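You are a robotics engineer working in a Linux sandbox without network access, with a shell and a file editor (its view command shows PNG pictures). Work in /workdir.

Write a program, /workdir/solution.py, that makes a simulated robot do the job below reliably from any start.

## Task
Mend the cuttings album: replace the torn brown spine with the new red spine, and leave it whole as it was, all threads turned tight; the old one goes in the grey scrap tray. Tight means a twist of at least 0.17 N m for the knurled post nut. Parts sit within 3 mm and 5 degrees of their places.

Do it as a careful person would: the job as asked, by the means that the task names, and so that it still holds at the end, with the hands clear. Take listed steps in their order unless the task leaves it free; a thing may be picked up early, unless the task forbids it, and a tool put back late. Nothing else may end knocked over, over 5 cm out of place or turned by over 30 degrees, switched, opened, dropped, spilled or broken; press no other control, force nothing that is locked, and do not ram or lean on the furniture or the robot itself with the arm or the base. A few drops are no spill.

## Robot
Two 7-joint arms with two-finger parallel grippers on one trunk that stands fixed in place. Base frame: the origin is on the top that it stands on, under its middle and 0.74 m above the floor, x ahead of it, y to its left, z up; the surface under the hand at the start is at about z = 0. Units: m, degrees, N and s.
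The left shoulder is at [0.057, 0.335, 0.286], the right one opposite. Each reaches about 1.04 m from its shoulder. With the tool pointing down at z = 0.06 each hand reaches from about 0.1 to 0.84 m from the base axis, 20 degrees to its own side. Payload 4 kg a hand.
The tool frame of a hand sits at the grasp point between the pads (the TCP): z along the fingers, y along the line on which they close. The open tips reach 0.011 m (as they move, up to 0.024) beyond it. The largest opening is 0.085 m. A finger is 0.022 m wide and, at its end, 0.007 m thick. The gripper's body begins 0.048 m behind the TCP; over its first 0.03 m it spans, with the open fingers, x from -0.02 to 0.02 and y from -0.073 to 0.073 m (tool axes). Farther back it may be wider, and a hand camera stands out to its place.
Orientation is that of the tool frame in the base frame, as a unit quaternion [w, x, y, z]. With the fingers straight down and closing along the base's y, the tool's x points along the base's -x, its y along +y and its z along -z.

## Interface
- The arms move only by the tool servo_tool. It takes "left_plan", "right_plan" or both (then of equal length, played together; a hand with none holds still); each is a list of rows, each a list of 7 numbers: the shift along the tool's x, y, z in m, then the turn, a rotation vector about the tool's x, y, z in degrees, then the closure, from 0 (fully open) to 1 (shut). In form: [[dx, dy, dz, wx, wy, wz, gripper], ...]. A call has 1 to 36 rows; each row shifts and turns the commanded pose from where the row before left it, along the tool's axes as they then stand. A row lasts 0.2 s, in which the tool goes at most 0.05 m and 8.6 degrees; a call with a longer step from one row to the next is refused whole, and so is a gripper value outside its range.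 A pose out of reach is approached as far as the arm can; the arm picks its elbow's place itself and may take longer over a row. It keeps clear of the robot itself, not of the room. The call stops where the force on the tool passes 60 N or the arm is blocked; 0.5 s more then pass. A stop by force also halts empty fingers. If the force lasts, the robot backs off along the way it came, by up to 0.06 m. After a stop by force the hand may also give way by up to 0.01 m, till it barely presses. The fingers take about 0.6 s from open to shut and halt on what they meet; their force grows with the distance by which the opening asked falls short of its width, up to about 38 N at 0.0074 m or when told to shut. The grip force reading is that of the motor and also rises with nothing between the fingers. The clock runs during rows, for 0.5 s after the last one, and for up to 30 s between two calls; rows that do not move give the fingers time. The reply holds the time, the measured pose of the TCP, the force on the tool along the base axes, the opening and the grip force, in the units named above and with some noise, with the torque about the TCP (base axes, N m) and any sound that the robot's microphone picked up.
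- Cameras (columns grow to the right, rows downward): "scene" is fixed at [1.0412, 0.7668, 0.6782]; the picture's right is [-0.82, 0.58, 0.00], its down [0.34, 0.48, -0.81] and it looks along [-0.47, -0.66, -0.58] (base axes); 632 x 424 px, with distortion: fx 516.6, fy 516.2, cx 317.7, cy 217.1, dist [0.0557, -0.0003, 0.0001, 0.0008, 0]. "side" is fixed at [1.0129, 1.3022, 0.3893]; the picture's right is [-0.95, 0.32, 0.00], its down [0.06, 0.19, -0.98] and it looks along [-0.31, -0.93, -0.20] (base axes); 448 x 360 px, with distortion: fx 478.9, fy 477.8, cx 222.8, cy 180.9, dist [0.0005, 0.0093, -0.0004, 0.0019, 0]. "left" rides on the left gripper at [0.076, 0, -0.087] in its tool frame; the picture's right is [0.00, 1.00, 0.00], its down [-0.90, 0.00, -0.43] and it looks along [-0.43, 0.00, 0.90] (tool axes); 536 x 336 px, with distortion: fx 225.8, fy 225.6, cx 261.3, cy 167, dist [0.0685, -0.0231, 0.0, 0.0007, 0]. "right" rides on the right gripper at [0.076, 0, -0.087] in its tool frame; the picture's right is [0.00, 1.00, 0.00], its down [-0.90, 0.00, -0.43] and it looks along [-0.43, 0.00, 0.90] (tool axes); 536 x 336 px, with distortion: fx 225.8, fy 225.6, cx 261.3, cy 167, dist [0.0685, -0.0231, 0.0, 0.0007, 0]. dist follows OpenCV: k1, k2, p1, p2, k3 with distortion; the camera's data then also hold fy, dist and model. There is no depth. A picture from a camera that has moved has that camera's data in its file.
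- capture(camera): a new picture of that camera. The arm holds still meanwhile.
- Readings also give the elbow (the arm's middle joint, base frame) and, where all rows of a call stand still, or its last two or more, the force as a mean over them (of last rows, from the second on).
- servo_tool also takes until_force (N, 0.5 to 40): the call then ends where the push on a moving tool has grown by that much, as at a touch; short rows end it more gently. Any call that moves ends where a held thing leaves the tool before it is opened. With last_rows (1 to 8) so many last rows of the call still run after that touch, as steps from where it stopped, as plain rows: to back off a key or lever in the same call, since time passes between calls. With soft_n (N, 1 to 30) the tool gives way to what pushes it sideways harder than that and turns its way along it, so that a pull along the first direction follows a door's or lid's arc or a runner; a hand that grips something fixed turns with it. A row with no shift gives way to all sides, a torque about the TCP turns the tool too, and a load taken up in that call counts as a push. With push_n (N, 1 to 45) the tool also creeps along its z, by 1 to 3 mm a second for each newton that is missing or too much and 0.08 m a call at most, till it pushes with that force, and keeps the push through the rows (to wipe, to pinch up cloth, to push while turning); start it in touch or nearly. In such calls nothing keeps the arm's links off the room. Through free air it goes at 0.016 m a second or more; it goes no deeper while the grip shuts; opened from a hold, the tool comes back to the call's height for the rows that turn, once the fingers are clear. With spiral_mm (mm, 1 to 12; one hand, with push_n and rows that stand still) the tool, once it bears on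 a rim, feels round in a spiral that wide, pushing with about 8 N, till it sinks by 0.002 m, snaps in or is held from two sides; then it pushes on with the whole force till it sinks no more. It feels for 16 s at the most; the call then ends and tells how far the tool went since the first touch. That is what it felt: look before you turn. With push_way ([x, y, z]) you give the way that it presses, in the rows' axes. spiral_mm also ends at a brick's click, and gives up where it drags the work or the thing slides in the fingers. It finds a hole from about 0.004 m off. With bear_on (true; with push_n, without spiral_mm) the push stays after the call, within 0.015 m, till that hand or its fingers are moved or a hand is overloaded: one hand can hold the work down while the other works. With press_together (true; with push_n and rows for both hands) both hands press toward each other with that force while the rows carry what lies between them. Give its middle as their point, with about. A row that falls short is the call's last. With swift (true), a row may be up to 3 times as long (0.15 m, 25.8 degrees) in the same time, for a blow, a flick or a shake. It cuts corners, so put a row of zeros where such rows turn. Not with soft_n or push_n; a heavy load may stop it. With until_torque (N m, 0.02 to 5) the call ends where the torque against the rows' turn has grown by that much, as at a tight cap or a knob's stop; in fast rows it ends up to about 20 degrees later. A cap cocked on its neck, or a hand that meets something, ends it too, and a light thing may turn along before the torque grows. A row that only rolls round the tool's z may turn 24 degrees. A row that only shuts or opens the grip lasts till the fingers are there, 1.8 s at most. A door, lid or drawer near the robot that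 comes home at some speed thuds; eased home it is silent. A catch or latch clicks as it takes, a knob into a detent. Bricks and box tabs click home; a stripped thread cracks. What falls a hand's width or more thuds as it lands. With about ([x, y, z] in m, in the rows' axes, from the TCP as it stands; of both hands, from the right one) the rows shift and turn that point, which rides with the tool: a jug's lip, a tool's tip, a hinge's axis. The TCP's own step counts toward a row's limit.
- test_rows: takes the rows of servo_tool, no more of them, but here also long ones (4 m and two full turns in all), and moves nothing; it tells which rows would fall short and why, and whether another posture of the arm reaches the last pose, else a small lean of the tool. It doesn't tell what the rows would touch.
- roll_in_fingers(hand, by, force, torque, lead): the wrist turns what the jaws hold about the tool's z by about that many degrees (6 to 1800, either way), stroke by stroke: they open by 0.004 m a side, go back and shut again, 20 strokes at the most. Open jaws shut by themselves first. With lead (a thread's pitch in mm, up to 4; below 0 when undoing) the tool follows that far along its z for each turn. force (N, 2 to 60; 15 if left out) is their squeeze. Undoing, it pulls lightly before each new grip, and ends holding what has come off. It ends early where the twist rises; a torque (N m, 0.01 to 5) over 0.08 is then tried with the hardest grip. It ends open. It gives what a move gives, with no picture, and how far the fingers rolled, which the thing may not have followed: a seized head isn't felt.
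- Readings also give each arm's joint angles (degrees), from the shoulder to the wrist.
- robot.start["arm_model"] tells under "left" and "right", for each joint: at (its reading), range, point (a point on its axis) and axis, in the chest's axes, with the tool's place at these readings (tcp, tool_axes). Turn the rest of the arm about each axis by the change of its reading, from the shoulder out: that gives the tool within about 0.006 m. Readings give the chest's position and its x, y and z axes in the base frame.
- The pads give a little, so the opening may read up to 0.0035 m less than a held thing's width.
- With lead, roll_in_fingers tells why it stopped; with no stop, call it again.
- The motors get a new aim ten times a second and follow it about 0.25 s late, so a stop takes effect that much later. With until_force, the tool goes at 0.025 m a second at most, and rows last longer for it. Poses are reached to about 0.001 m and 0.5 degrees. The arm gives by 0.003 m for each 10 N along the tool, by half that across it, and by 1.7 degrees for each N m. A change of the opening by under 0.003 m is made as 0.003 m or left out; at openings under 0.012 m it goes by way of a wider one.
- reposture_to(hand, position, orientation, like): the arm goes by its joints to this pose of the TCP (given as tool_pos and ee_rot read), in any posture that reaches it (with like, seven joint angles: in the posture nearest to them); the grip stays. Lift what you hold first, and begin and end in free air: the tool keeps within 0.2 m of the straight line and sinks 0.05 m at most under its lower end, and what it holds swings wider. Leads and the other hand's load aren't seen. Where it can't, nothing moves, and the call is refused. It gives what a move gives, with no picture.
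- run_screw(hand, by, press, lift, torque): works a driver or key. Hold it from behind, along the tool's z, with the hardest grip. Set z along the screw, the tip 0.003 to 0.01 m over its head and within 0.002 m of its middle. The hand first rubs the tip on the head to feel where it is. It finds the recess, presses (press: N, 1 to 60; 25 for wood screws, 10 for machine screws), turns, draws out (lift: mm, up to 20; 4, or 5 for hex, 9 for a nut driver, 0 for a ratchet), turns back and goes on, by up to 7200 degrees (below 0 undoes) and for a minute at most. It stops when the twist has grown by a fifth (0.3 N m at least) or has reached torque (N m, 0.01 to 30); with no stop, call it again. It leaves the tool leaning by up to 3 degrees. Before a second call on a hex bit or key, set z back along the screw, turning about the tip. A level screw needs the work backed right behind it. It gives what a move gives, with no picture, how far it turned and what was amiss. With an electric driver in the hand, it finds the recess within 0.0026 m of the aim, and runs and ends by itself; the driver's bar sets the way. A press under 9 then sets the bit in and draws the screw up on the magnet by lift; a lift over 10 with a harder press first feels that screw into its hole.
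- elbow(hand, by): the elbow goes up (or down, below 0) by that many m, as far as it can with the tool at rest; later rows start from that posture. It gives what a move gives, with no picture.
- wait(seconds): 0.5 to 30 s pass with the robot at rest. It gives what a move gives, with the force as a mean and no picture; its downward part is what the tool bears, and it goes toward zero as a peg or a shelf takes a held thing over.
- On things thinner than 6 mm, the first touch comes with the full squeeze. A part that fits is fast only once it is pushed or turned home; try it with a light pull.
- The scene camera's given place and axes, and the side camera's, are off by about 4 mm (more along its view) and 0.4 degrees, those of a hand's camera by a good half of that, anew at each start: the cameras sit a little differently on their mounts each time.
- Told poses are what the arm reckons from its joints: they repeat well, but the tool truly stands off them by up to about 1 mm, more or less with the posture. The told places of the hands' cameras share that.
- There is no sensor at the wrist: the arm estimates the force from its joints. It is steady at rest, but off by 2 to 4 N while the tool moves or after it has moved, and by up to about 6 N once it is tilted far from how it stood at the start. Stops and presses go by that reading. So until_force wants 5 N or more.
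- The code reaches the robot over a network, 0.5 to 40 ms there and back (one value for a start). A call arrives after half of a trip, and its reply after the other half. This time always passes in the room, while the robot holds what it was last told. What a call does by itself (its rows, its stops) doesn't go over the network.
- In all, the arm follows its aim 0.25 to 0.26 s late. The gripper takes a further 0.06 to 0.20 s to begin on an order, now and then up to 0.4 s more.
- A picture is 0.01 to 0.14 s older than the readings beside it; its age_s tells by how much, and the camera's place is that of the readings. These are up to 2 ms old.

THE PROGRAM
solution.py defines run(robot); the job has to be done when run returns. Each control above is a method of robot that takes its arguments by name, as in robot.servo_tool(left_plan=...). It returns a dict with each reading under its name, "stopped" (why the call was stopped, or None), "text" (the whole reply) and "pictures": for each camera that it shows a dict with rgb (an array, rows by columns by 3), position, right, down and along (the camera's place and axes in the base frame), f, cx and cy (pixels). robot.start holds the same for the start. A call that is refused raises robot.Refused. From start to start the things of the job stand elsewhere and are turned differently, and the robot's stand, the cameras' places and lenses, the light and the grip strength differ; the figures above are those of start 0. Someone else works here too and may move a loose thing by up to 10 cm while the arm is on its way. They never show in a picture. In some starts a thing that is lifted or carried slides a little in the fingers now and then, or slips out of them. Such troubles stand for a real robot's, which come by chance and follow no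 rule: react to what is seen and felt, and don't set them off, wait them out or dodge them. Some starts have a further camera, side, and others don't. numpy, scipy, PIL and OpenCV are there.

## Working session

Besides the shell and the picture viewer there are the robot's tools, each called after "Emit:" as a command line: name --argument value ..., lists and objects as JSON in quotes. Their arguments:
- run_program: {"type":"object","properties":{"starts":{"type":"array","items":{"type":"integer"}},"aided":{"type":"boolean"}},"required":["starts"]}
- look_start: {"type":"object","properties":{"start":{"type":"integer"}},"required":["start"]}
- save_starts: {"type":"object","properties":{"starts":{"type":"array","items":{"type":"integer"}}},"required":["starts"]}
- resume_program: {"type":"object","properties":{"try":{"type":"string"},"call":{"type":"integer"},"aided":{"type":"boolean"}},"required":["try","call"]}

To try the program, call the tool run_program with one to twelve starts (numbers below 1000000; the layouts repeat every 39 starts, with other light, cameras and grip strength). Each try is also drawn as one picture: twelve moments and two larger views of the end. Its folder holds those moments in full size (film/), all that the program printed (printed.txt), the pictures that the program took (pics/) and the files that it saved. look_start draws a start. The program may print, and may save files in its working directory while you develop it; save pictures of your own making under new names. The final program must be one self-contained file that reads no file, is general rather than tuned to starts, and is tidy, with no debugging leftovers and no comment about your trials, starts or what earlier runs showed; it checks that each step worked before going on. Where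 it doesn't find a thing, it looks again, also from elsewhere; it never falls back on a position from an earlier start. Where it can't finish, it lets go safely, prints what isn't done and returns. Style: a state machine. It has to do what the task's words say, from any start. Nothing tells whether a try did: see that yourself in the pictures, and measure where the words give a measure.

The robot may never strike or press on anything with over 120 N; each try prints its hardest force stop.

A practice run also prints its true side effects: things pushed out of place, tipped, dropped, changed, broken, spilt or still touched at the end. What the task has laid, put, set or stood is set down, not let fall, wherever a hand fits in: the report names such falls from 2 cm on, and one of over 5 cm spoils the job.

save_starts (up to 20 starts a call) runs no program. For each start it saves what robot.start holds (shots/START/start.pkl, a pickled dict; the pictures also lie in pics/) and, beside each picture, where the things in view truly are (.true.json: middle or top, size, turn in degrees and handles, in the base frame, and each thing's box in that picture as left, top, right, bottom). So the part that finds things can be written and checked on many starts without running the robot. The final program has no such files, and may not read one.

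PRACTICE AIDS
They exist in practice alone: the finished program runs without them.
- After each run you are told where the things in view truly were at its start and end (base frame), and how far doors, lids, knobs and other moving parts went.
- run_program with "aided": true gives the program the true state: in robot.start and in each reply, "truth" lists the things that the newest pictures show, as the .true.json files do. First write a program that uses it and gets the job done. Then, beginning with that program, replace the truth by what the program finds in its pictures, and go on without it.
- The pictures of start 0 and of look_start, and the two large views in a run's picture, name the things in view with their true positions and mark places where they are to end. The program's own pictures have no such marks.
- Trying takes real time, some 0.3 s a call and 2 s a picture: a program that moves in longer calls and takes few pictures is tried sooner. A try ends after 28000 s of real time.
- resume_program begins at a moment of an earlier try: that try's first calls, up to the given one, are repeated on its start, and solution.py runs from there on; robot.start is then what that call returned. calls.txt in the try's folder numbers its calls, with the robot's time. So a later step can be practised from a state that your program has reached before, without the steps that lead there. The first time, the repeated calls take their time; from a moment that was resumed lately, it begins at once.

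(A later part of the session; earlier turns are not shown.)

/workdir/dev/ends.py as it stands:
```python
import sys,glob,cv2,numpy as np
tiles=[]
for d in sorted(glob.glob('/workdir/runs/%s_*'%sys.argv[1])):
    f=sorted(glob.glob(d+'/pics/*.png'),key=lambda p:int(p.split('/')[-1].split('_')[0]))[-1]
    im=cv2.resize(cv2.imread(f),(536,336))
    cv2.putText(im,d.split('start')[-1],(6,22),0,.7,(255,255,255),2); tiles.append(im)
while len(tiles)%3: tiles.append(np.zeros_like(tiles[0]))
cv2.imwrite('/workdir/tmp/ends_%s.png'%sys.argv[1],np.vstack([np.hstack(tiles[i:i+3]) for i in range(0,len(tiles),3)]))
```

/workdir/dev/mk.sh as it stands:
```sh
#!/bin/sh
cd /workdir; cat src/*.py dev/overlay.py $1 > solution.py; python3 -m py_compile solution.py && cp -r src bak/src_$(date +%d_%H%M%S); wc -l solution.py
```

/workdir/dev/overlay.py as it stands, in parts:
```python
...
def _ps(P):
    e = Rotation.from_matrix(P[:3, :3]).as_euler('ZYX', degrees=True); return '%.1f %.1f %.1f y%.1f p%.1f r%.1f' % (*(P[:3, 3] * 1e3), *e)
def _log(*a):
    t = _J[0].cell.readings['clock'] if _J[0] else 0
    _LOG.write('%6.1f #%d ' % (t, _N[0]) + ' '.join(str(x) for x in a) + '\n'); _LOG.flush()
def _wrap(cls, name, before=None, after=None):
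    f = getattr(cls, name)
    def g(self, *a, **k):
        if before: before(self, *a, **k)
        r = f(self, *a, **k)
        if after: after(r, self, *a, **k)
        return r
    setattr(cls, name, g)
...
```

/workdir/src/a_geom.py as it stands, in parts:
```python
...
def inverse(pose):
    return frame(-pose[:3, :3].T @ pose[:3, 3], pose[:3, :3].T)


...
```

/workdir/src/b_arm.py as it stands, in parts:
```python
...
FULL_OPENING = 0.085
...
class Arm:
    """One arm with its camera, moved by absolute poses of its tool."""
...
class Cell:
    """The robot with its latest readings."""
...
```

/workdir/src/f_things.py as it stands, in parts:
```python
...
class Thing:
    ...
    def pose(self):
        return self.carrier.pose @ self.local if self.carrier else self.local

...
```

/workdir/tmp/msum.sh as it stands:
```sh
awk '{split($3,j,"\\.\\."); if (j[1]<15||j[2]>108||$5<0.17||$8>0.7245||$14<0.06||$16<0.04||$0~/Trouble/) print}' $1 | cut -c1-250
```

```bash
cd /workdir; grep -a -v '   fit' runs/054_start2051/log.txt | cut -c1-170 | head -70
```

```text
 951.4 #0 RECOVER
 964.6 #13   identify album True loose 686.1 -106.9 0.0 y83.3 p0.0 r0.0 cpu1
 975.5 #23   identify packing strip True loose 735.9 -111.2 5.6 y83.3 p0.0 r0.0 cpu3
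 975.5 #23 FIT_STRIP
 975.5 #23   plan packing strip right (0, 0, 0, 0)
 991.4 #32    servo r  stopped in row 11 (right hand): the force on the tool changed by as mu z56.7 w37.2 F [0.3, 0.5, 0.8] J3,7 14 -112
 992.7 #33   plan packing strip right (0, 0, -0.04, 0)
1019.3 #48   plan packing strip right (0, 0, -0.06, 0)
1033.2 #62   identify packing strip True loose 733.7 -171.4 5.8 y80.2 p0.0 r0.0 cpu4
1033.2 #62   plan packing strip right (0, 0, 0.04, 0)
1045.8 #72   around packing strip 0.4 -0.0 -0.4 y-0.2 p0.4 r-0.2
1056.2 #77   held packing strip True -40.3 -0.6 -20.0 y-0.3 p-0.1 r0.8 w26.0
1061.0 #84   held packing strip True -40.1 -0.7 -19.9 y-0.2 p0.1 r0.7 w26.0
1064.6 #89   held packing strip True -40.3 -0.7 -20.0 y-0.2 p-0.1 r0.7 w26.0
1069.3 #96   held packing strip True -40.5 -0.8 -19.9 y-0.1 p-0.1 r0.4 w26.0
1074.5 #98    servo r  stopped in row 16 (right hand): the force on the tool changed by as mu z65.7 w26.0 F [0.5, 2.0, 1.3] J3,7 14 -114
1074.5 #98   lowered True -0.5 -0.2 0.1 y0.1 p0.4 r-0.1
1074.5 #98   release packing strip seat
1076.8 #101 FIT_BAR
1076.8 #101   plan clamp bar right (180, 0, 0, 0)
1095.5 #116   around clamp bar 0.1 0.1 0.2 y0.2 p0.3 r0.3
1101.6 #120   held clamp bar True -0.4 -0.9 -17.6 y-179.9 p-0.6 r0.2 w18.0
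1106.9 #127   held clamp bar True -0.6 -0.9 -18.7 y179.9 p0.2 r0.1 w18.0
1113.0 #132    servo r  stopped in row 12 (right hand): the force on the tool changed by as mu z71.4 w18.0 F [-1.0, 2.2, 0.4] J3,7 -1 63
1113.0 #132   lowered True 0.5 -0.3 -1.3 y-0.1 p0.2 r0.1
1113.0 #132   release clamp bar seat
1115.5 #135 END
```

```bash
cd /workdir && (python dev/mock.py > tmp/mock.out 2>&1; sh tmp/msum.sh tmp/mock.out | tail -15); for f in runs/0[3-5]*/log.txt; do grep -a -q DROP $f || grep -a 'held thing left' $f | head -3 | sed "s|^|$(basename $(dirname $f)) |" | cut -c1-60 | while read l; do n=$(echo $l | awk '{print $3}'); echo "$l | $(grep -a "$n PRINT" $f | head -1 | cut -c26-110)"; done; done | tail -50
```

```text
19 J6 41..99 oth 0.22 t887 long 0.713 short 0.343 tw 115 base 0.27 leaf 0.03 ham 0.08 wall 0.12 nut:l nut:l bar:l str:l bro:l red:l str:l bar:l nut:l nut:l 
23 J6 18..102 oth 0.27 t960 long 0.724 short 0.323 tw 122 base 0.30 leaf 0.02 ham 0.30 wall 0.20 nut:r nut:r bar:r str:r bro:r red:ld20 red:r str:r bar:r nut:r nut:r {'eaflet': 'FIT_SPINE'}
030_start209 1180.6 #587    servo r  stopped in row 3 (right |  while turning the post nuts tight: the post nut slipped out of the fingers.
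030_start211  577.1 #193    servo l  stopped in row 10 (left |  while taking the packing strip off: the packing strip slipped out of the fingers.
030_start211  808.2 #391    servo l  stopped in row 4 (left |  while fitting the red spine: the red spine slipped out of the fingers.
030_start213  856.0 #460    servo r  stopped in row 3 (right |  while turning the post nuts tight: the post nut slipped out of the fingers.
030_start214  852.4 #475    servo l  stopped in row 1 (left |  while turning the post nuts tight: the post nut slipped out of the fingers.
030_start217  826.8 #425    servo r  stopped in row 3 (right |  while putting the clamp bar back: the clamp bar slipped out of the fingers.
037_start221  607.7 #229    servo l  stopped in row 12 (left |  while putting the brown spine in the tray: the brown spine slipped out of the finger
037_start221  738.3 #318    servo l  stopped in row 11 (left |  while fitting the red spine: the red spine slipped out of the fingers.
037_start221 1121.7 #547    servo l  stopped in row 20 (left |  while turning the post nuts tight: the post nut slipped out of the fingers.
037_start222  746.6 #339    servo l  stopped in row 1 (left |  while putting the packing strip back: the packing strip slipped out of the fingers.
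037_start222  921.8 #513    servo l  stopped in row 6 (left |  while putting the packing strip back: the packing strip slipped out of the fingers.
037_start222 1121.0 #707    servo l  stopped in row 1 (left |  while putting the packing strip back: the packing strip slipped out of the fingers.
037_start229  553.8 #175    servo l  stopped in row 4 (left |  while taking the clamp bar off: the clamp bar slipped out of the fingers.
037_start229  684.8 #289    servo r  stopped in row 8 (right |  while putting the brown spine in the tray: the brown spine slipped out of the finger
037_start229  813.7 #380    servo l  stopped in row 9 (left |  while fitting the red spine: the red spine slipped out of the fingers.
047_start2020  635.4 #233    servo r  stopped in row 21 (rig |  while putting the brown spine in the tray: the brown spine slipped out of the finger
049_start2023 1188.1 #34    servo l  stopped in row 2 (left | 
052_start2047  978.8 #411    servo l  stopped in row 3 (left |  while turning the post nuts tight: the post nut slipped out of the fingers.
052_start2051  654.5 #243    servo r  stopped in row 4 (righ |  while putting the brown spine in the tray: the brown spine slipped out of the finger
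052_start2051  742.1 #297    servo l  stopped in row 1 (left |  while fitting the red spine: the left arm did not get through: stopped in row 1 (lef
052_start2051  742.1 #297 PRINT Trouble while fitting the re |  while fitting the red spine: the left arm did not get through: stopped in row 1 (lef
052_start2061  750.3 #320    servo l  stopped in row 4 (left |  while fitting the red spine: the red spine slipped out of the fingers.
052_start2062  859.0 #454    servo l  stopped in row 3 (left |  while turning the post nuts tight: the post nut slipped out of the fingers.
```

```bash
cd /workdir && cat > dev/drop2.py <<'E'


# ================================================================ dev: practise recovery by letting parts go on the move
_RNG = [None]; _WAY = [None]; _DROPS = collections.Counter(); _AT = [None]
def _lifted(res, self, part, grasp):
    if _RNG[0] is None: _RNG[0] = np.random.default_rng(int(abs(self.album.pose[:3].sum()) * 1e7))
    r = _RNG[0]; _WAY[0] = None
    if sum(_DROPS.values()) < 5 and _DROPS[part] < 2 and r.random() < 0.4:
        _WAY[0] = r.uniform(0.005, 0.3 if part.shape.height > 0.02 else 0.1)
_wrap(Hands, 'lift', after=_lifted)
_call = Cell.call
def _opening(self, name, **k):
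    if name == 'servo_tool' and _AT[0] is not None:
        (n, closure), _AT[0] = _AT[0], None
        key = next(q for q in k if q.endswith('_plan'))
        k[key] = [row[:6] + [closure if i >= n else row[6]] for i, row in enumerate(k[key][:n + 2])]
    return _call(self, name, **k)
Cell.call = _opening
_play = Arm.play
def _dropping(self, poses, **o):
    if self.load and _WAY[0] is not None and not o:
        ways = np.cumsum(np.linalg.norm(np.diff([p[:2, 3] for p in [self.pose, *poses]], axis=0), axis=1))
        if ways[-1] < _WAY[0]: _WAY[0] -= ways[-1]
        else:
            k = int(np.argmax(ways >= _WAY[0])); _WAY[0] = None; part, asked = self.load, self.asked; _DROPS[part] += 1
            wide = self.opening + 0.008; self.load = None; _AT[0] = (k, 1 - wide / FULL_OPENING)
            with contextlib.suppress(Trouble): _play(self, list(poses[:k + 2]))
            _log('  DROP', part.name, 'in album frame', _ps(inverse(_J[0].eyes.album.pose) @ part.pose))
            self.asked = wide; _play(self, [self.pose]); self.asked = asked; self.load = part; _play(self, [self.pose])
            return _play(self, list(poses[k:]), **o)
    return _play(self, poses, **o)
Arm.play = _dropping
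E
sh dev/mk.sh dev/drop2.py; cat dev/sum.py | head -30
```

```text
1753 solution.py
import sys,glob,re,os
for d in sorted(glob.glob('/workdir/runs/'+sys.argv[1])):
    L=open(d+'/log.txt').read().split('\n'); out=[]
    n=lambda s:sum(bool(re.search(s,l)) for l in L)
    rolls=[re.search(r'roll_ \w (\S+) (.*?) z',l) for l in L if ' roll_ ' in l]
    print(os.path.basename(d),'plan',n('  plan '),'idF',n('identify .* False'),'idT',n('identify .* True'),'heldF',n('held .* False'),'lowF',n('lowered False'),'snd',n('SOUND'),'rolls',' '.join('%d%s'%(float(r[1]),'T' if 'rose to the torque' in r[2] else 'o' if 'come off' in r[2] else '?' if r[2].strip() else '') for r in rolls))
    for l in L:
        if 'SOUND' in l or ('PRINT' in l and 'mended' not in l) or 'Error' in l: print('     ',re.sub(r'\s+',' ',l)[:150])
```

Emit:
run_program --starts '[3000,3003,3006,3009,3012,3015,3018,3021,3024,3027]'

```text
start 3000: the program ran to its end; ended at 1595 s after 795 calls; force stops 0; side effects: none; picture: runs/055_start3000/film.png
truly, at the start (base frame, m): green album block middle [0.547, -0.004, 0.03], turned 82.0 degrees; new red spine middle [0.433, 0.348, 0.022], turned -99.0 degrees; packing strip middle [0.612, -0.013, 0.043], turned 82.0 degrees; brass clamp bar middle [0.612, -0.013, 0.05], turned 82.0 degrees; knurled post nut middle [0.601, -0.087, 0.059], turned 82.0 degrees; knurled post nut middle [0.623, 0.061, 0.059], turned 82.0 degrees; torn brown spine middle [0.614, -0.013, 0.023], turned 82.0 degrees; grey scrap tray top [0.501, -0.325, 0.004], turned 93.0 degrees; grey scrap tray middle [0.501, -0.325, 0.015], turned 93.0 degrees; spine rest middle [0.46, 0.347, 0.018], turned 79.0 degrees; album leaflet middle [0.182, -0.026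, 0.133], turned 87.0 degrees; small yellow t-shirt middle [0.252, -0.503, 0.043], its own corners (two of the hem, then the upper outer ends) [[0.315, -0.515, 0.007], [0.236, -0.528, 0.007], [0.229, -0.435, 0.026], [0.307, -0.56, 0.006]], the middle of its top edge [0.161, -0.449, 0.006], 15% lying open; small linen hamper middle [0.255, -0.502, 0.045], turned 90.0 degrees
truly, at the end (base frame, m): green album block middle [0.547, -0.004, 0.03], turned 82.0 degrees; new red spine middle [0.614, -0.013, 0.023], turned 82.0 degrees; packing strip middle [0.613, -0.013, 0.043], turned 82.0 degrees; brass clamp bar middle [0.612, -0.013, 0.05], turned 82.0 degrees; knurled post nut middle [0.601, -0.087, 0.059], turned -56.0 degrees; knurled post nut middle [0.623, 0.061, 0.059], turned 56.0 degrees; torn brown spine middle [0.51, -0.328, 0.008], turned 92.0 degrees; grey scrap tray top [0.503, -0.324, 0.004], turned 91.0 degrees; red patch lead middle [0.344, 0.5, 0.003]; white patch lead middle [0.344, 0.56, 0.003]; red patch plug middle [0.231, 0.483, 0.007], turned 90.0 degrees; red patch plug middle [0.231, 0.517, 0.007], turned 90.0 degrees; white patch plug middle [0.231, 0.544, 0.007], turned 90.0 degrees; white patch plug middle [0.231, 0.578, 0.007], turned 90.0 degrees; spine rest middle [0.46, 0.347, 0.018], turned 79.0 degrees; small yellow t-shirt middle [0.252, -0.503, 0.043], its own corners (two of the hem, then the upper outer ends) [[0.315, -0.515, 0.007], [0.236, -0.528, 0.007], [0.229, -0.435, 0.026], [0.307, -0.56, 0.006]], the middle of its top edge [0.161, -0.449, 0.006], 15% lying open
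289 Trouble while taking the post nuts off: the post nut slipped out of the fingers.
602 Trouble while taking the clamp bar off: the clamp bar slipped out of the fingers.
724 Trouble while putting the brown spine in the tray: the brown spine slipped out of the fingers.
817 Trouble while putting the brown spine in the tray: the brown spine slipped out of the fingers.
1043 Trouble while putting the clamp bar back: the clamp bar slipped out of the fingers.
1096 Trouble while putting the clamp bar back: the clamp bar slipped out of the fingers.
1595 The album is mended.

start 3003: the program ran to its end; ended at 1404 s after 685 calls; force stops 0; side effects: none; picture: runs/055_start3003/film.png
truly, at the start (base frame, m): green album block middle [0.567, 0.106, 0.03], turned 105.0 degrees; new red spine middle [0.589, 0.431, 0.023], turned 108.0 degrees; packing strip middle [0.631, 0.124, 0.043], turned 105.0 degrees; brass clamp bar middle [0.631, 0.124, 0.05], turned 105.0 degrees; knurled post nut middle [0.651, 0.051, 0.059], turned 105.0 degrees; knurled post nut middle [0.611, 0.196, 0.059], turned 105.0 degrees; torn brown spine middle [0.633, 0.124, 0.023], turned 105.0 degrees; grey scrap tray top [0.546, -0.223, 0.004], turned 105.0 degrees; grey scrap tray middle [0.546, -0.223, 0.015], turned 105.0 degrees; spine rest middle [0.527, 0.399, 0.018], turned 84.0 degrees; album leaflet middle [0.21, 0.008, 0.133], turned 86.0 degrees; small yellow t-shirt middle [0.302, -0.403, 0.043], its own corners (two of the hem, then the upper outer ends) [[0.364, -0.415, 0.007], [0.285, -0.428, 0.007], [0.278, -0.335, 0.026], [0.357, -0.46, 0.006]], the middle of its top edge [0.211, -0.349, 0.006], 15% lying open; small linen hamper middle [0.305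, -0.402, 0.045], turned 90.0 degrees
truly, at the end (base frame, m): green album block middle [0.567, 0.105, 0.03], turned 106.0 degrees; new red spine middle [0.632, 0.123, 0.023], turned 105.0 degrees; packing strip middle [0.63, 0.123, 0.043], turned 106.0 degrees; brass clamp bar middle [0.63, 0.123, 0.05], turned 106.0 degrees; knurled post nut middle [0.651, 0.051, 0.059], turned -17.0 degrees; knurled post nut middle [0.61, 0.195, 0.059], turned -26.0 degrees; torn brown spine middle [0.554, -0.22, 0.008], turned 105.0 degrees; grey scrap tray top [0.546, -0.223, 0.004], turned 105.0 degrees; small yellow t-shirt middle [0.302, -0.403, 0.043], its own corners (two of the hem, then the upper outer ends) [[0.364, -0.415, 0.007], [0.285, -0.428, 0.007], [0.278, -0.335, 0.026], [0.357, -0.46, 0.006]], the middle of its top edge [0.211, -0.349, 0.006], 15% lying open; small linen hamper middle [0.305, -0.402, 0.045], turned 90.0 degrees; red patch plug middle [0.281, 0.583, 0.007], turned 90.0 degrees; red patch lead middle [0.394, 0.599, 0.003]; red patch plug middle [0.281, 0.617, 0.007], turned 90.0 degrees; white patch plug middle [0.281, 0.644, 0.007], turned 90.0 degrees; white patch lead middle [0.394, 0.66, 0.003]; spine rest middle [0.527, 0.399, 0.018], turned 84.0 degrees
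522 Trouble while taking the post nuts off: the post nut slipped out of the fingers.
628 Trouble while taking the packing strip off: the packing strip slipped out of the fingers.
1087 Trouble while turning the post nuts tight: the post nut slipped out of the fingers.
1404 The album is mended.

start 3006: the program ran to its end; ended at 1425 s after 616 calls; force stops 0; side effects: none; picture: runs/055_start3006/film.png
truly, at the start (base frame, m): green album block middle [0.586, -0.083, 0.03], turned 102.0 degrees; new red spine middle [0.415, 0.238, 0.007], turned -74.0 degrees; packing strip middle [0.651, -0.069, 0.043], turned 102.0 degrees; brass clamp bar middle [0.651, -0.069, 0.05], turned 102.0 degrees; knurled post nut middle [0.667, -0.142, 0.059], turned 102.0 degrees; knurled post nut middle [0.635, 0.005, 0.059], turned 102.0 degrees; torn brown spine middle [0.652, -0.068, 0.023], turned 102.0 degrees; grey scrap tray top [0.551, -0.429, 0.004], turned 94.0 degrees; grey scrap tray middle [0.551, -0.429, 0.015], turned 94.0 degrees; spine rest middle [0.491, 0.224, 0.018], turned 92.0 degrees; small yellow t-shirt middle [0.302, -0.603, 0.043], its own corners (two of the hem, then the upper outer ends) [[0.365, -0.615, 0.007], [0.286, -0.627, 0.007], [0.279, -0.535, 0.026], [0.357, -0.66, 0.006]], the middle of its top edge [0.211, -0.549, 0.006], 15% lying open; small linen hamper middle [0.305, -0.602, 0.045], turned 90.0 degrees; album leaflet middle [0.242, -0.019, 0.133], turned 103.0 degrees
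truly, at the end (base frame, m): green album block middle [0.587, -0.083, 0.03], turned 102.0 degrees; new red spine middle [0.653, -0.069, 0.023], turned 102.0 degrees; packing strip middle [0.651, -0.07, 0.043], turned 102.0 degrees; brass clamp bar middle [0.652, -0.069, 0.05], turned 102.0 degrees; knurled post nut middle [0.667, -0.143, 0.059], turned 114.0 degrees; knurled post nut middle [0.636, 0.004, 0.059], turned -52.0 degrees; torn brown spine middle [0.556, -0.43, 0.008], turned 95.0 degrees; grey scrap tray top [0.551, -0.429, 0.004], turned 94.0 degrees; white patch lead middle [0.394, 0.46, 0.003]; white patch plug middle [0.281, 0.478, 0.007], turned 90.0 degrees; white patch plug middle [0.281, 0.444, 0.007], turned 90.0 degrees; red patch plug middle [0.281, 0.417, 0.007], turned 90.0 degrees; red patch lead middle [0.394, 0.4, 0.003]; red patch plug middle [0.281, 0.383, 0.007], turned 90.0 degrees; album leaflet middle [0.242, -0.019, 0.133], turned 103.0 degrees; small yellow t-shirt middle [0.302, -0.603, 0.043], its own corners (two of the hem, then the upper outer ends) [[0.365, -0.615, 0.007], [0.286, -0.627, 0.007], [0.279, -0.535, 0.026], [0.357, -0.66, 0.006]], the middle of its top edge [0.211, -0.549, 0.006], 15% lying open
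534 Trouble while taking the post nuts off: the post nut slipped out of the fingers.
585 Trouble while taking the post nuts off: the post nut slipped out of the fingers.
1425 The album is mended.

start 3009: the program ran to its end; ended at 1394 s after 648 calls; force stops 0; side effects: none; picture: runs/055_start3009/film.png
truly, at the start (base frame, m): green album block middle [0.429, 0.124, 0.03], turned 91.0 degrees; new red spine middle [0.519, 0.417, 0.026], turned 91.0 degrees; packing strip middle [0.495, 0.125, 0.043], turned 91.0 degrees; brass clamp bar middle [0.495, 0.125, 0.05], turned 91.0 degrees; knurled post nut middle [0.496, 0.05, 0.059], turned 91.0 degrees; knurled post nut middle [0.494, 0.2, 0.059], turned 91.0 degrees; torn brown spine middle [0.497, 0.125, 0.023], turned 91.0 degrees; grey scrap tray top [0.538, -0.222, 0.004], turned 99.0 degrees; grey scrap tray middle [0.538, -0.222, 0.015], turned 99.0 degrees; album leaflet middle [0.197, 0.027, 0.133], turned 98.0 degrees; small yellow t-shirt middle [0.302, -0.403, 0.043], its own corners (two of the hem, then the upper outer ends) [[0.365, -0.415, 0.007], [0.286, -0.427, 0.007], [0.279, -0.335, 0.026], [0.357, -0.46, 0.006]], the middle of its top edge [0.211, -0.349, 0.006], 15% lying open; spine rest middle [0.517, 0.417, 0.018], turned 91.0 degrees; small linen hamper middle [0.305, -0.402, 0.045], turned 90.0 degrees
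truly, at the end (base frame, m): green album block middle [0.428, 0.122, 0.03], turned 90.0 degrees; new red spine middle [0.496, 0.123, 0.023], turned 90.0 degrees; packing strip middle [0.495, 0.123, 0.043], turned 90.0 degrees; brass clamp bar middle [0.494, 0.123, 0.05], turned 90.0 degrees; knurled post nut middle [0.495, 0.048, 0.059], turned -43.0 degrees; knurled post nut middle [0.494, 0.198, 0.059], turned -28.0 degrees; torn brown spine middle [0.538, -0.224, 0.008], turned 101.0 degrees; grey scrap tray top [0.538, -0.222, 0.004], turned 99.0 degrees; small yellow t-shirt middle [0.302, -0.403, 0.043], its own corners (two of the hem, then the upper outer ends) [[0.365, -0.415, 0.007], [0.286, -0.427, 0.007], [0.279, -0.335, 0.026], [0.357, -0.46, 0.006]], the middle of its top edge [0.211, -0.349, 0.006], 15% lying open; small linen hamper middle [0.305, -0.402, 0.045], turned 90.0 degrees; red patch plug middle [0.281, 0.583, 0.007], turned 90.0 degrees; red patch lead middle [0.394, 0.6, 0.003]; red patch plug middle [0.281, 0.617, 0.007], turned 90.0 degrees; white patch plug middle [0.281, 0.644, 0.007], turned 90.0 degrees; spine rest middle [0.517, 0.417, 0.018], turned 91.0 degrees; white patch lead middle [0.394, 0.66, 0.003]
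564 Trouble while taking the packing strip off: the packing strip slipped out of the fingers.
646 Trouble while putting the brown spine in the tray: the brown spine slipped out of the fingers.
836 Trouble while putting the clamp bar back: the clamp bar slipped out of the fingers.
1394 The album is mended.

start 3012: the program ran to its end; ended at 1794 s after 968 calls; force stops 0; side effects: none; picture: runs/055_start3012/film.png
truly, at the start (base frame, m): green album block middle [0.496, 0.115, 0.03], turned 55.0 degrees; new red spine middle [0.571, 0.484, 0.004], turned -60.0 degrees; packing strip middle [0.55, 0.077, 0.043], turned 55.0 degrees; brass clamp bar middle [0.55, 0.077, 0.05], turned 55.0 degrees; knurled post nut middle [0.507, 0.015, 0.059], turned 55.0 degrees; knurled post nut middle [0.593, 0.138, 0.059], turned 55.0 degrees; torn brown spine middle [0.552, 0.076, 0.023], turned 55.0 degrees; grey scrap tray top [0.508, -0.233, 0.004], turned 91.0 degrees; grey scrap tray middle [0.508, -0.233, 0.015], turned 91.0 degrees; small yellow t-shirt middle [0.302, -0.403, 0.043], its own corners (two of the hem, then the upper outer ends) [[0.365, -0.415, 0.007], [0.286, -0.427, 0.007], [0.279, -0.335, 0.026], [0.357, -0.46, 0.006]], the middle of its top edge [0.211, -0.349, 0.006], 15% lying open; small linen hamper middle [0.305, -0.402, 0.045], turned 90.0 degrees; album leaflet middle [0.198, -0.006, 0.133], turned 97.0 degrees; spine rest middle [0.525, 0.398, 0.018], turned 120.0 degrees
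truly, at the end (base frame, m): green album block middle [0.497, 0.117, 0.03], turned 55.0 degrees; new red spine middle [0.553, 0.079, 0.023], turned 55.0 degrees; packing strip middle [0.551, 0.08, 0.043], turned 55.0 degrees; brass clamp bar middle [0.551, 0.08, 0.05], turned 55.0 degrees; knurled post nut middle [0.508, 0.018, 0.059], turned -82.0 degrees; knurled post nut middle [0.593, 0.141, 0.059], turned 71.0 degrees; torn brown spine middle [0.508, -0.233, 0.008], turned 92.0 degrees; grey scrap tray top [0.509, -0.233, 0.004], turned 91.0 degrees; small yellow t-shirt middle [0.302, -0.403, 0.043], its own corners (two of the hem, then the upper outer ends) [[0.365, -0.415, 0.007], [0.286, -0.427, 0.007], [0.279, -0.335, 0.026], [0.357, -0.46, 0.006]], the middle of its top edge [0.211, -0.349, 0.006], 15% lying open; small linen hamper middle [0.305, -0.402, 0.045], turned 90.0 degrees; red patch plug middle [0.281, 0.583, 0.007], turned 90.0 degrees; red patch lead middle [0.394, 0.6, 0.003]; red patch plug middle [0.281, 0.617, 0.007], turned 90.0 degrees; white patch plug middle [0.281, 0.644, 0.007], turned 90.0 degrees; white patch lead middle [0.394, 0.66, 0.003]; spine rest middle [0.525, 0.397, 0.018], turned 120.0 degrees
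516 Trouble while taking the post nuts off: the post nut slipped out of the fingers.
648 Trouble while taking the clamp bar off: the clamp bar slipped out of the fingers.
777 Trouble while putting the brown spine in the tray: the brown spine slipped out of the fingers.
934 Trouble while fitting the red spine: the red spine slipped out of the fingers.
1180 Trouble while putting the packing strip back: the packing strip slipped out of the fingers.
1221 Trouble while putting the packing strip back: the packing strip slipped out of the fingers.
1794 The album is mended.

start 3015: the program ran to its end; ended at 1495 s after 719 calls; force stops 0; side effects: none; picture: runs/055_start3015/film.png
truly, at the start (base frame, m): green album block middle [0.561, 0.122, 0.03], turned 64.0 degrees; new red spine middle [0.481, 0.432, 0.026], turned 106.0 degrees; packing strip middle [0.62, 0.093, 0.043], turned 64.0 degrees; brass clamp bar middle [0.62, 0.093, 0.05], turned 64.0 degrees; knurled post nut middle [0.587, 0.025, 0.059], turned 64.0 degrees; knurled post nut middle [0.653, 0.16, 0.059], turned 64.0 degrees; torn brown spine middle [0.622, 0.092, 0.023], turned 64.0 degrees; grey scrap tray top [0.526, -0.209, 0.004], turned 86.0 degrees; album leaflet middle [0.249, 0.089, 0.133], turned 81.0 degrees; grey scrap tray middle [0.526, -0.209, 0.015], turned 86.0 degrees; spine rest middle [0.479, 0.431, 0.018], turned 106.0 degrees; small yellow t-shirt middle [0.302, -0.403, 0.043], its own corners (two of the hem, then the upper outer ends) [[0.364, -0.415, 0.007], [0.285, -0.428, 0.007], [0.278, -0.335, 0.026], [0.357, -0.46, 0.006]], the middle of its top edge [0.211, -0.349, 0.006], 15% lying open; small linen hamper middle [0.305, -0.402,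 0.045], turned 90.0 degrees
truly, at the end (base frame, m): green album block middle [0.561, 0.12, 0.03], turned 63.0 degrees; new red spine middle [0.621, 0.09, 0.023], turned 63.0 degrees; packing strip middle [0.62, 0.09, 0.043], turned 63.0 degrees; brass clamp bar middle [0.62, 0.09, 0.05], turned 63.0 degrees; knurled post nut middle [0.586, 0.023, 0.059], turned -82.0 degrees; knurled post nut middle [0.654, 0.157, 0.059], turned -55.0 degrees; torn brown spine middle [0.532, -0.209, 0.008], turned 86.0 degrees; grey scrap tray top [0.525, -0.209, 0.004], turned 87.0 degrees; small yellow t-shirt middle [0.302, -0.403, 0.043], its own corners (two of the hem, then the upper outer ends) [[0.364, -0.415, 0.007], [0.285, -0.428, 0.007], [0.278, -0.335, 0.026], [0.357, -0.46, 0.006]], the middle of its top edge [0.211, -0.349, 0.006], 15% lying open; small linen hamper middle [0.305, -0.402, 0.045], turned 90.0 degrees; red patch plug middle [0.281, 0.583, 0.007], turned 90.0 degrees; red patch lead middle [0.394, 0.599, 0.003]; spine rest middle [0.479, 0.431, 0.018], turned 106.0 degrees; red patch plug middle [0.281, 0.617, 0.007], turned 90.0 degrees; white patch plug middle [0.281, 0.644, 0.007], turned 90.0 degrees; white patch lead middle [0.394, 0.66, 0.003]
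582 Trouble while taking the packing strip off: the packing strip slipped out of the fingers.
672 Trouble while putting the brown spine in the tray: the brown spine slipped out of the fingers.
976 Trouble while turning the post nuts tight: the post nut slipped out of the fingers.
1495 The album is mended.

start 3018: the program ran to its end; ended at 1604 s after 769 calls; force stops 0; side effects: none; picture: runs/055_start3018/film.png
truly, at the start (base frame, m): green album block middle [0.441, 0.008, 0.03], turned 90.0 degrees; new red spine middle [0.568, 0.315, 0.023], turned 59.0 degrees; packing strip middle [0.507, 0.009, 0.043], turned 90.0 degrees; brass clamp bar middle [0.507, 0.009, 0.05], turned 90.0 degrees; knurled post nut middle [0.507, -0.066, 0.059], turned 90.0 degrees; knurled post nut middle [0.506, 0.084, 0.059], turned 90.0 degrees; torn brown spine middle [0.508, 0.009, 0.023], turned 90.0 degrees; grey scrap tray top [0.536, -0.328, 0.004], turned 90.0 degrees; grey scrap tray middle [0.536, -0.328, 0.015], turned 90.0 degrees; album leaflet middle [0.169, 0.047, 0.133], turned 94.0 degrees; spine rest middle [0.524, 0.32, 0.018], turned 80.0 degrees; small yellow t-shirt middle [0.302, -0.503, 0.043], its own corners (two of the hem, then the upper outer ends) [[0.365, -0.515, 0.007], [0.286, -0.527, 0.007], [0.279, -0.435, 0.026], [0.357, -0.56, 0.006]], the middle of its top edge [0.211, -0.449, 0.006], 15% lying open; small linen hamper middle [0.305, -0.502, 0.045], turned 90.0 degrees
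truly, at the end (base frame, m): green album block middle [0.442, 0.009, 0.03], turned 91.0 degrees; new red spine middle [0.509, 0.009, 0.023], turned 91.0 degrees; packing strip middle [0.508, 0.009, 0.043], turned 91.0 degrees; brass clamp bar middle [0.507, 0.01, 0.05], turned 91.0 degrees; knurled post nut middle [0.508, -0.066, 0.059], turned -33.0 degrees; knurled post nut middle [0.507, 0.084, 0.059], turned -38.0 degrees; torn brown spine middle [0.547, -0.329, 0.008], turned 91.0 degrees; grey scrap tray top [0.536, -0.328, 0.004], turned 90.0 degrees; red patch lead middle [0.394, 0.5, 0.003]; red patch plug middle [0.281, 0.517, 0.007], turned 90.0 degrees; red patch plug middle [0.281, 0.483, 0.007], turned 90.0 degrees; white patch plug middle [0.281, 0.544, 0.007], turned 90.0 degrees; white patch lead middle [0.394, 0.56, 0.003]; white patch plug middle [0.281, 0.578, 0.007], turned 90.0 degrees; small yellow t-shirt middle [0.302, -0.503, 0.043], its own corners (two of the hem, then the upper outer ends) [[0.365, -0.515, 0.007], [0.286, -0.527, 0.007], [0.279, -0.435, 0.026], [0.357, -0.56, 0.006]], the middle of its top edge [0.211, -0.449, 0.006], 15% lying open; small linen hamper middle [0.305, -0.502, 0.045], turned 90.0 degrees
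truly, parts that move: blue mailer right front ear turns from 90 (shut) to 0 (open) degrees: -0 at the start, -0 to -0 on the way, -0 at the end
290 Trouble while taking the post nuts off: the post nut slipped out of the fingers.
691 Trouble while putting the brown spine in the tray: the brown spine slipped out of the fingers.
855 Trouble while fitting the red spine: the red spine slipped out of the fingers.
922 Trouble while fitting the red spine: the red spine slipped out of the fingers.
1105 Trouble while putting the clamp bar back: the clamp bar slipped out of the fingers.
1604 The album is mended.

start 3021: the program ran to its end; ended at 1650 s after 829 calls; force stops 0; side effects: none; picture: runs/055_start3021/film.png
truly, at the start (base frame, m): green album block middle [0.603, -0.101, 0.03], turned 99.0 degrees; new red spine middle [0.577, 0.204, 0.004], turned 101.0 degrees; packing strip middle [0.668, -0.091, 0.043], turned 99.0 degrees; brass clamp bar middle [0.668, -0.091, 0.05], turned 99.0 degrees; knurled post nut middle [0.68, -0.165, 0.059], turned 99.0 degrees; knurled post nut middle [0.657, -0.017, 0.059], turned 99.0 degrees; torn brown spine middle [0.67, -0.091, 0.023], turned 99.0 degrees; grey scrap tray top [0.52, -0.394, 0.004], turned 90.0 degrees; grey scrap tray middle [0.52, -0.394, 0.015], turned 90.0 degrees; spine rest middle [0.464, 0.208, 0.018], turned 97.0 degrees; album leaflet middle [0.202, 0.016, 0.133], turned 86.0 degrees; small yellow t-shirt middle [0.302, -0.603, 0.043], its own corners (two of the hem, then the upper outer ends) [[0.365, -0.615, 0.007], [0.286, -0.627, 0.007], [0.279, -0.535, 0.026], [0.357, -0.66, 0.006]], the middle of its top edge [0.211, -0.549, 0.006], 15% lying open;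 small linen hamper middle [0.305, -0.602, 0.045], turned 90.0 degrees; red patch lead middle [0.394, 0.4, 0.003]
truly, at the end (base frame, m): green album block middle [0.605, -0.102, 0.03], turned 98.0 degrees; new red spine middle [0.672, -0.092, 0.023], turned 98.0 degrees; packing strip middle [0.67, -0.093, 0.043], turned 98.0 degrees; brass clamp bar middle [0.67, -0.092, 0.05], turned 98.0 degrees; knurled post nut middle [0.681, -0.167, 0.059], turned 119.0 degrees; knurled post nut middle [0.659, -0.018, 0.059], turned -21.0 degrees; torn brown spine middle [0.519, -0.393, 0.021], turned 91.0 degrees; grey scrap tray top [0.52, -0.394, 0.004], turned 90.0 degrees; white patch lead middle [0.394, 0.46, 0.003]; white patch plug middle [0.281, 0.478, 0.007], turned 90.0 degrees; white patch plug middle [0.281, 0.444, 0.007], turned 90.0 degrees; red patch plug middle [0.281, 0.417, 0.007], turned 90.0 degrees; red patch lead middle [0.394, 0.4, 0.003]; red patch plug middle [0.281, 0.383, 0.007], turned 90.0 degrees; album leaflet middle [0.202, 0.016, 0.133], turned 86.0 degrees; grey scrap tray middle [0.52, -0.394, 0.015], turned 90.0 degrees
528 Trouble while taking the post nuts off: the post nut slipped out of the fingers.
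612 Trouble while taking the clamp bar off: the clamp bar slipped out of the fingers.
671 Trouble while taking the clamp bar off: the clamp bar slipped out of the fingers.
741 Trouble while taking the packing strip off: the packing strip slipped out of the fingers.
833 Trouble while putting the brown spine in the tray: the brown spine slipped out of the fingers.
907 Trouble while putting the brown spine in the tray: the brown spine slipped out of the fingers.
1650 The album is mended.

start 3024: the program ran to its end; ended at 1613 s after 827 calls; force stops 0; side effects: none; picture: runs/055_start3024/film.png
truly, at the start (base frame, m): green album block middle [0.552, 0.006, 0.03], turned 118.0 degrees; new red spine middle [0.507, 0.339, 0.026], turned -87.0 degrees; packing strip middle [0.61, 0.037, 0.043], turned 118.0 degrees; brass clamp bar middle [0.61, 0.037, 0.05], turned 118.0 degrees; knurled post nut middle [0.645, -0.029, 0.059], turned 118.0 degrees; knurled post nut middle [0.574, 0.103, 0.059], turned 118.0 degrees; torn brown spine middle [0.611, 0.038, 0.023], turned 118.0 degrees; grey scrap tray top [0.514, -0.305, 0.004], turned 91.0 degrees; grey scrap tray middle [0.514, -0.305, 0.015], turned 91.0 degrees; album leaflet middle [0.244, -0.034, 0.133], turned 107.0 degrees; spine rest middle [0.517, 0.295, 0.018], turned 85.0 degrees; small yellow t-shirt middle [0.302, -0.503, 0.043], its own corners (two of the hem, then the upper outer ends) [[0.365, -0.515, 0.007], [0.286, -0.527, 0.007], [0.279, -0.435, 0.026], [0.357, -0.56, 0.006]], the middle of its top edge [0.211, -0.449, 0.006], 15% lying open; small linen hamper middle [0.305, -0.502, 0.045], turned 90.0 degrees
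truly, at the end (base frame, m): green album block middle [0.552, 0.005, 0.03], turned 118.0 degrees; new red spine middle [0.612, 0.037, 0.023], turned 118.0 degrees; packing strip middle [0.61, 0.037, 0.043], turned 118.0 degrees; brass clamp bar middle [0.61, 0.037, 0.05], turned 118.0 degrees; knurled post nut middle [0.646, -0.03, 0.059], turned 17.0 degrees; knurled post nut middle [0.575, 0.103, 0.059], turned 0.0 degrees; torn brown spine middle [0.521, -0.303, 0.008], turned 90.0 degrees; grey scrap tray top [0.514, -0.305, 0.004], turned 91.0 degrees; red patch lead middle [0.394, 0.5, 0.003]; red patch plug middle [0.281, 0.483, 0.007], turned 90.0 degrees; red patch plug middle [0.281, 0.517, 0.007], turned 90.0 degrees; white patch plug middle [0.281, 0.544, 0.007], turned 90.0 degrees; white patch lead middle [0.394, 0.56, 0.003]; white patch plug middle [0.281, 0.578, 0.007], turned 90.0 degrees; album leaflet middle [0.244, -0.034, 0.133], turned 107.0 degrees; small yellow t-shirt middle [0.302, -0.503, 0.043], its own corners (two of the hem, then the upper outer ends) [[0.365, -0.515, 0.007], [0.286, -0.527, 0.007], [0.279, -0.435, 0.026], [0.357, -0.56, 0.006]], the middle of its top edge [0.211, -0.449, 0.006], 15% lying open
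580 Trouble while taking the packing strip off: the packing strip slipped out of the fingers.
711 Trouble while putting the brown spine in the tray: the brown spine slipped out of the fingers.
821 Trouble while fitting the red spine: the red spine slipped out of the fingers.
1035 Trouble while putting the clamp bar back: the clamp bar slipped out of the fingers.
1328 Trouble while turning the post nuts tight: the post nut slipped out of the fingers.
1613 The album is mended.

start 3027: the program ran to its end; ended at 1859 s after 930 calls; force stops 0; side effects: none; picture: runs/055_start3027/film.png
truly, at the start (base frame, m): green album block middle [0.584, 0.109, 0.03], turned 107.0 degrees; new red spine middle [0.474, 0.449, 0.026], turned 89.0 degrees; packing strip middle [0.648, 0.128, 0.043], turned 107.0 degrees; brass clamp bar middle [0.648, 0.128, 0.05], turned 107.0 degrees; knurled post nut middle [0.669, 0.056, 0.059], turned 107.0 degrees; knurled post nut middle [0.626, 0.2, 0.059], turned 107.0 degrees; torn brown spine middle [0.649, 0.128, 0.023], turned 107.0 degrees; grey scrap tray top [0.532, -0.209, 0.004], turned 79.0 degrees; album leaflet middle [0.246, 0.033, 0.133], turned 74.0 degrees; spine rest middle [0.473, 0.449, 0.018], turned 89.0 degrees; grey scrap tray middle [0.532, -0.209, 0.015], turned 79.0 degrees; small yellow t-shirt middle [0.302, -0.403, 0.043], its own corners (two of the hem, then the upper outer ends) [[0.365, -0.415, 0.007], [0.286, -0.427, 0.007], [0.279, -0.335, 0.026], [0.357, -0.46, 0.006]], the middle of its top edge [0.211, -0.349, 0.006], 15% lying open; small linen hamper middle [0.305, -0.402, 0.045], turned 90.0 degrees
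truly, at the end (base frame, m): green album block middle [0.584, 0.109, 0.03], turned 107.0 degrees; new red spine middle [0.649, 0.128, 0.023], turned 107.0 degrees; packing strip middle [0.647, 0.128, 0.043], turned 107.0 degrees; brass clamp bar middle [0.647, 0.128, 0.05], turned 107.0 degrees; knurled post nut middle [0.669, 0.056, 0.059], turned -27.0 degrees; knurled post nut middle [0.626, 0.2, 0.059], turned -32.0 degrees; torn brown spine middle [0.529, -0.212, 0.021], turned 79.0 degrees; grey scrap tray top [0.532, -0.209, 0.004], turned 79.0 degrees; small yellow t-shirt middle [0.302, -0.403, 0.043], its own corners (two of the hem, then the upper outer ends) [[0.365, -0.415, 0.007], [0.286, -0.427, 0.007], [0.279, -0.335, 0.026], [0.357, -0.46, 0.006]], the middle of its top edge [0.211, -0.349, 0.006], 15% lying open; small linen hamper middle [0.305, -0.402, 0.045], turned 90.0 degrees; spine rest middle [0.473, 0.449, 0.018], turned 89.0 degrees; red patch plug middle [0.281, 0.583, 0.007], turned 90.0 degrees; red patch lead middle [0.394, 0.6, 0.003]; red patch plug middle [0.281, 0.617, 0.007], turned 90.0 degrees; white patch plug middle [0.281, 0.644, 0.007], turned 90.0 degrees; white patch lead middle [0.394, 0.66, 0.003]
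579 Trouble while taking the packing strip off: the packing strip slipped out of the fingers.
705 Trouble while putting the brown spine in the tray: the brown spine slipped out of the fingers.
963 Trouble while fitting the red spine: the red spine slipped out of the fingers.
1190 Trouble while putting the clamp bar back: the clamp bar slipped out of the fingers.
1278 Trouble while putting the clamp bar back: the clamp bar slipped out of the fingers.
1859 The album is mended.
```

```bash
cd /workdir; for d in runs/055*; do echo $(basename $d) drops $(grep -a -c DROP $d/log.txt) slips $(grep -a -c 'held thing left' $d/log.txt) idF $(grep -a -c 'identify .* False' $d/log.txt) lowF $(grep -a -c 'lowered False' $d/log.txt) tight $(grep -a -c 'rose to the torque' $d/log.txt) snd $(grep -a -c SOUND $d/log.txt); done; python dev/ends.py 055; grep -a -h SOUND runs/055*/log.txt | cut -c1-80 | awk '{$1="";$2="";print}' | sort | uniq -c
```

```text
055_start3000 drops 5 slips 1 idF 0 lowF 0 tight 2 snd 0
055_start3003 drops 3 slips 0 idF 0 lowF 0 tight 2 snd 0
055_start3006 drops 2 slips 0 idF 0 lowF 0 tight 2 snd 0
055_start3009 drops 3 slips 0 idF 0 lowF 0 tight 2 snd 0
055_start3012 drops 4 slips 2 idF 0 lowF 0 tight 2 snd 0
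055_start3015 drops 2 slips 1 idF 0 lowF 0 tight 2 snd 0
055_start3018 drops 5 slips 0 idF 0 lowF 0 tight 2 snd 1
055_start3021 drops 5 slips 0 idF 0 lowF 0 tight 2 snd 0
055_start3024 drops 5 slips 0 idF 0 lowF 0 tight 2 snd 0
055_start3027 drops 5 slips 0 idF 5 lowF 0 tight 2 snd 0
      1   SOUND heard: thud
```

View /workdir/tmp/ends_055.png

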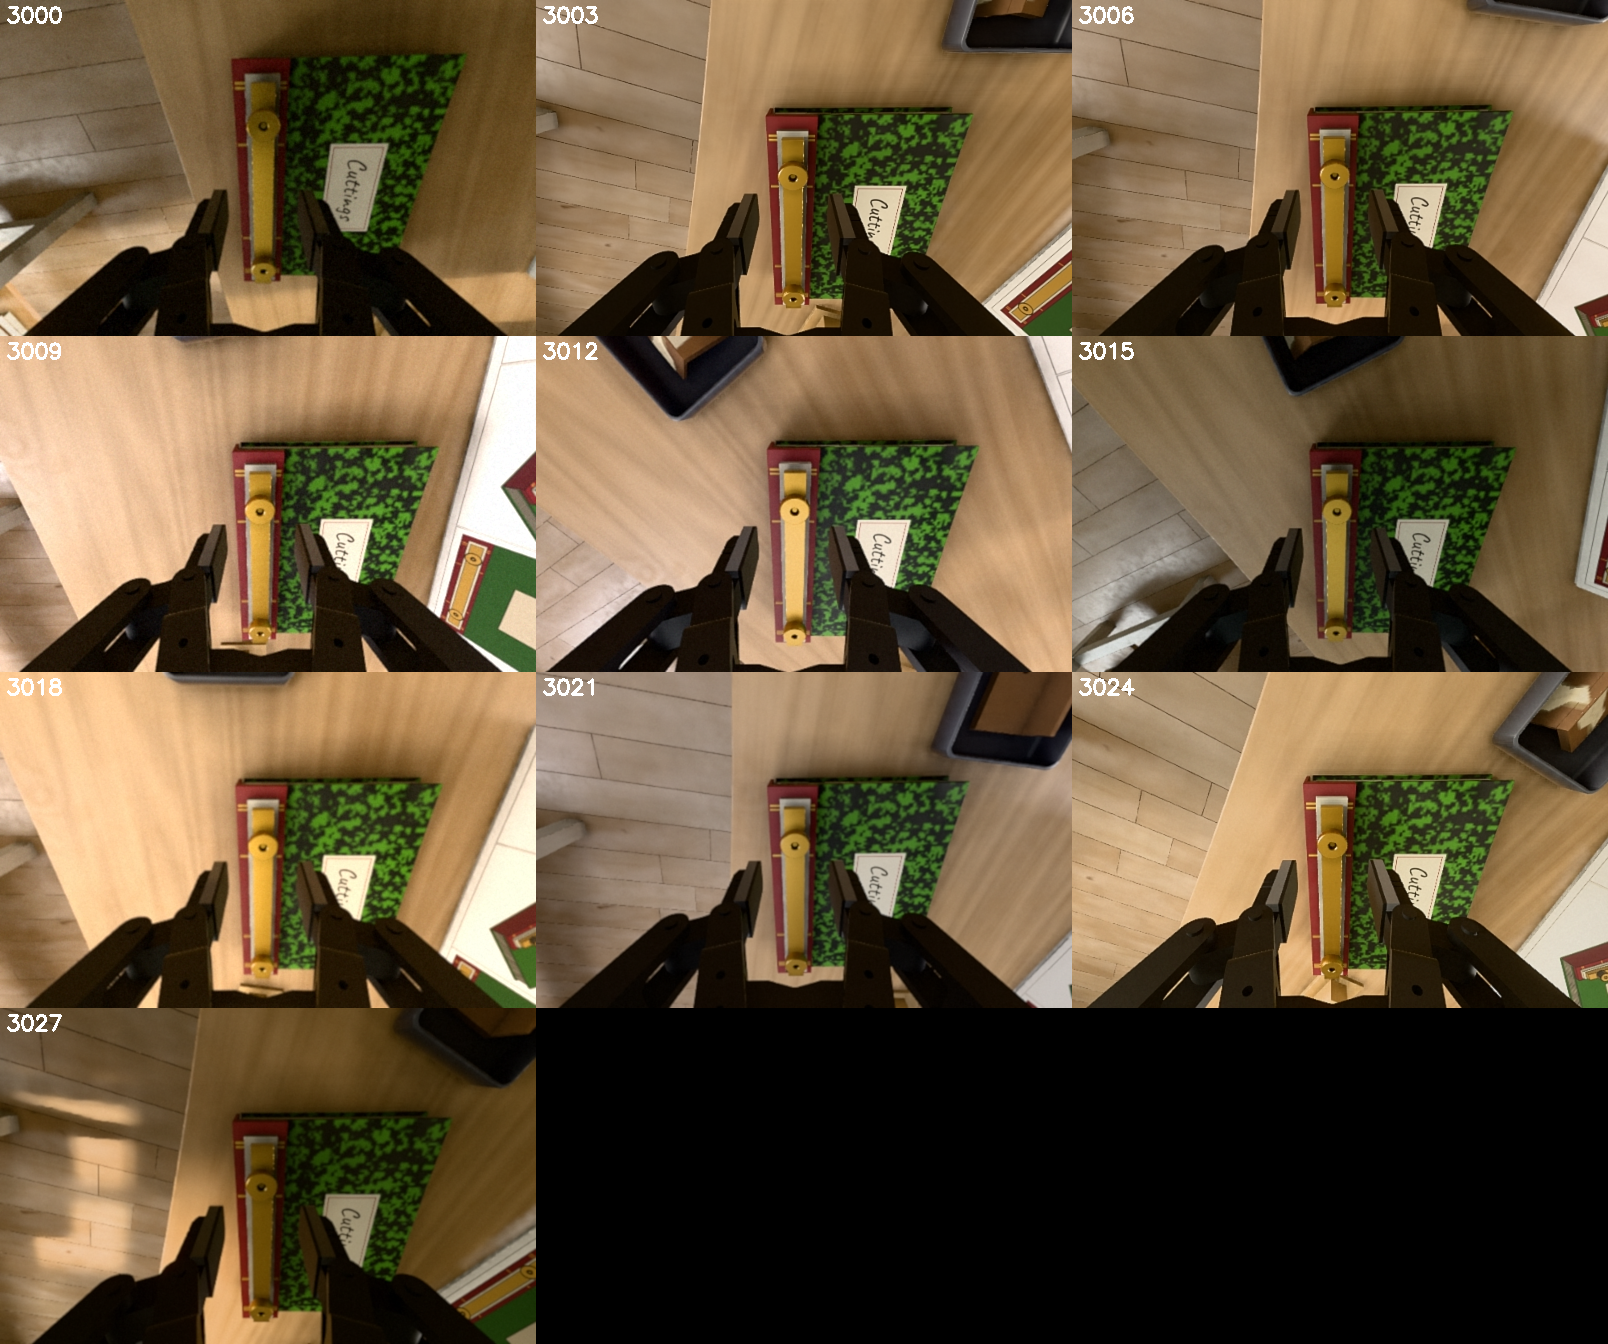

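```bash
cd /workdir && grep -a -v '   fit' runs/055_start3027/log.txt | grep -a -B8 -A14 'identify .* False' | cut -c1-150 | head -60
```

```text
 680.3 #290   plan brown spine left (0, 6, 0, 0)
 692.2 #301   around brown spine -0.8 1.2 -0.0 y0.1 p0.1 r0.5
 699.9 #305   held brown spine True 0.1 1.8 -17.0 y0.1 p-6.5 r3.2 w43.5
 703.1 #306   DROP brown spine in album frame -180.5 201.6 105.2 y-28.5 p-0.0 r-0.1
 704.7 #308 PRINT Trouble while putting the brown spine in the tray: the brown spine slipped out of the fingers.
 704.7 #308 RECOVER
 704.7 #308   release brown spine lost
 719.0 #321   identify album True loose 649.0 129.5 0.0 y107.1 p0.0 r0.0 cpu8
 732.4 #331   identify brown spine False lost 508.8 -101.6 105.2 y78.6 p-0.0 r-0.1 cpu17
 769.3 #355   identify brown spine False lost 508.8 -101.6 105.2 y78.6 p-0.0 r-0.1 cpu18
 779.4 #363   identify brown spine False lost 508.8 -101.6 105.2 y78.6 p-0.0 r-0.1 cpu27
 799.6 #373   identify brown spine False lost 508.8 -101.6 105.2 y78.6 p-0.0 r-0.1 cpu35
 816.3 #381   identify brown spine False lost 508.8 -101.6 105.2 y78.6 p-0.0 r-0.1 cpu43
 837.1 #392   identify brown spine True loose 453.1 -89.4 1.1 y85.0 p0.2 r-178.1 cpu55
 858.9 #401   identify brown spine True loose 454.5 -89.6 -0.4 y85.2 p-0.0 r-179.0 cpu68
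 858.9 #401 SCRAP_OLD
 886.6 #415   identify scrap tray True loose 529.9 -208.8 0.0 y78.5 p0.0 r0.0 cpu69
 886.6 #415   plan brown spine right (180, 0, 0, 0)
 906.9 #430   around brown spine 0.4 0.3 -0.3 y-0.1 p0.1 r0.0
 915.7 #434   held brown spine True 0.2 22.2 -35.7 y180.0 p0.8 r-179.4 w3.6
 916.7 #436   held brown spine True 0.1 22.3 -35.8 y-179.9 p0.2 r-179.4 w3.6
 923.6 #439    servo r  stopped in row 17 (right hand): the force on the tool changed by as mu z39.3 w3.6 F [-2.3, 0.2, 2.4] J3,7 -15 49
 923.6 #439   lowered True -0.9 -0.6 0.3 y0.2 p-0.1 r0.0
 923.6 #439   release brown spine tray
 926.1 #442 FIT_SPINE
 940.4 #454   identify red spine True loose 473.4 449.9 43.0 y89.2 p0.7 r2.8 cpu70
 940.4 #454   plan red spine left (0, 0, 0, 0)
```

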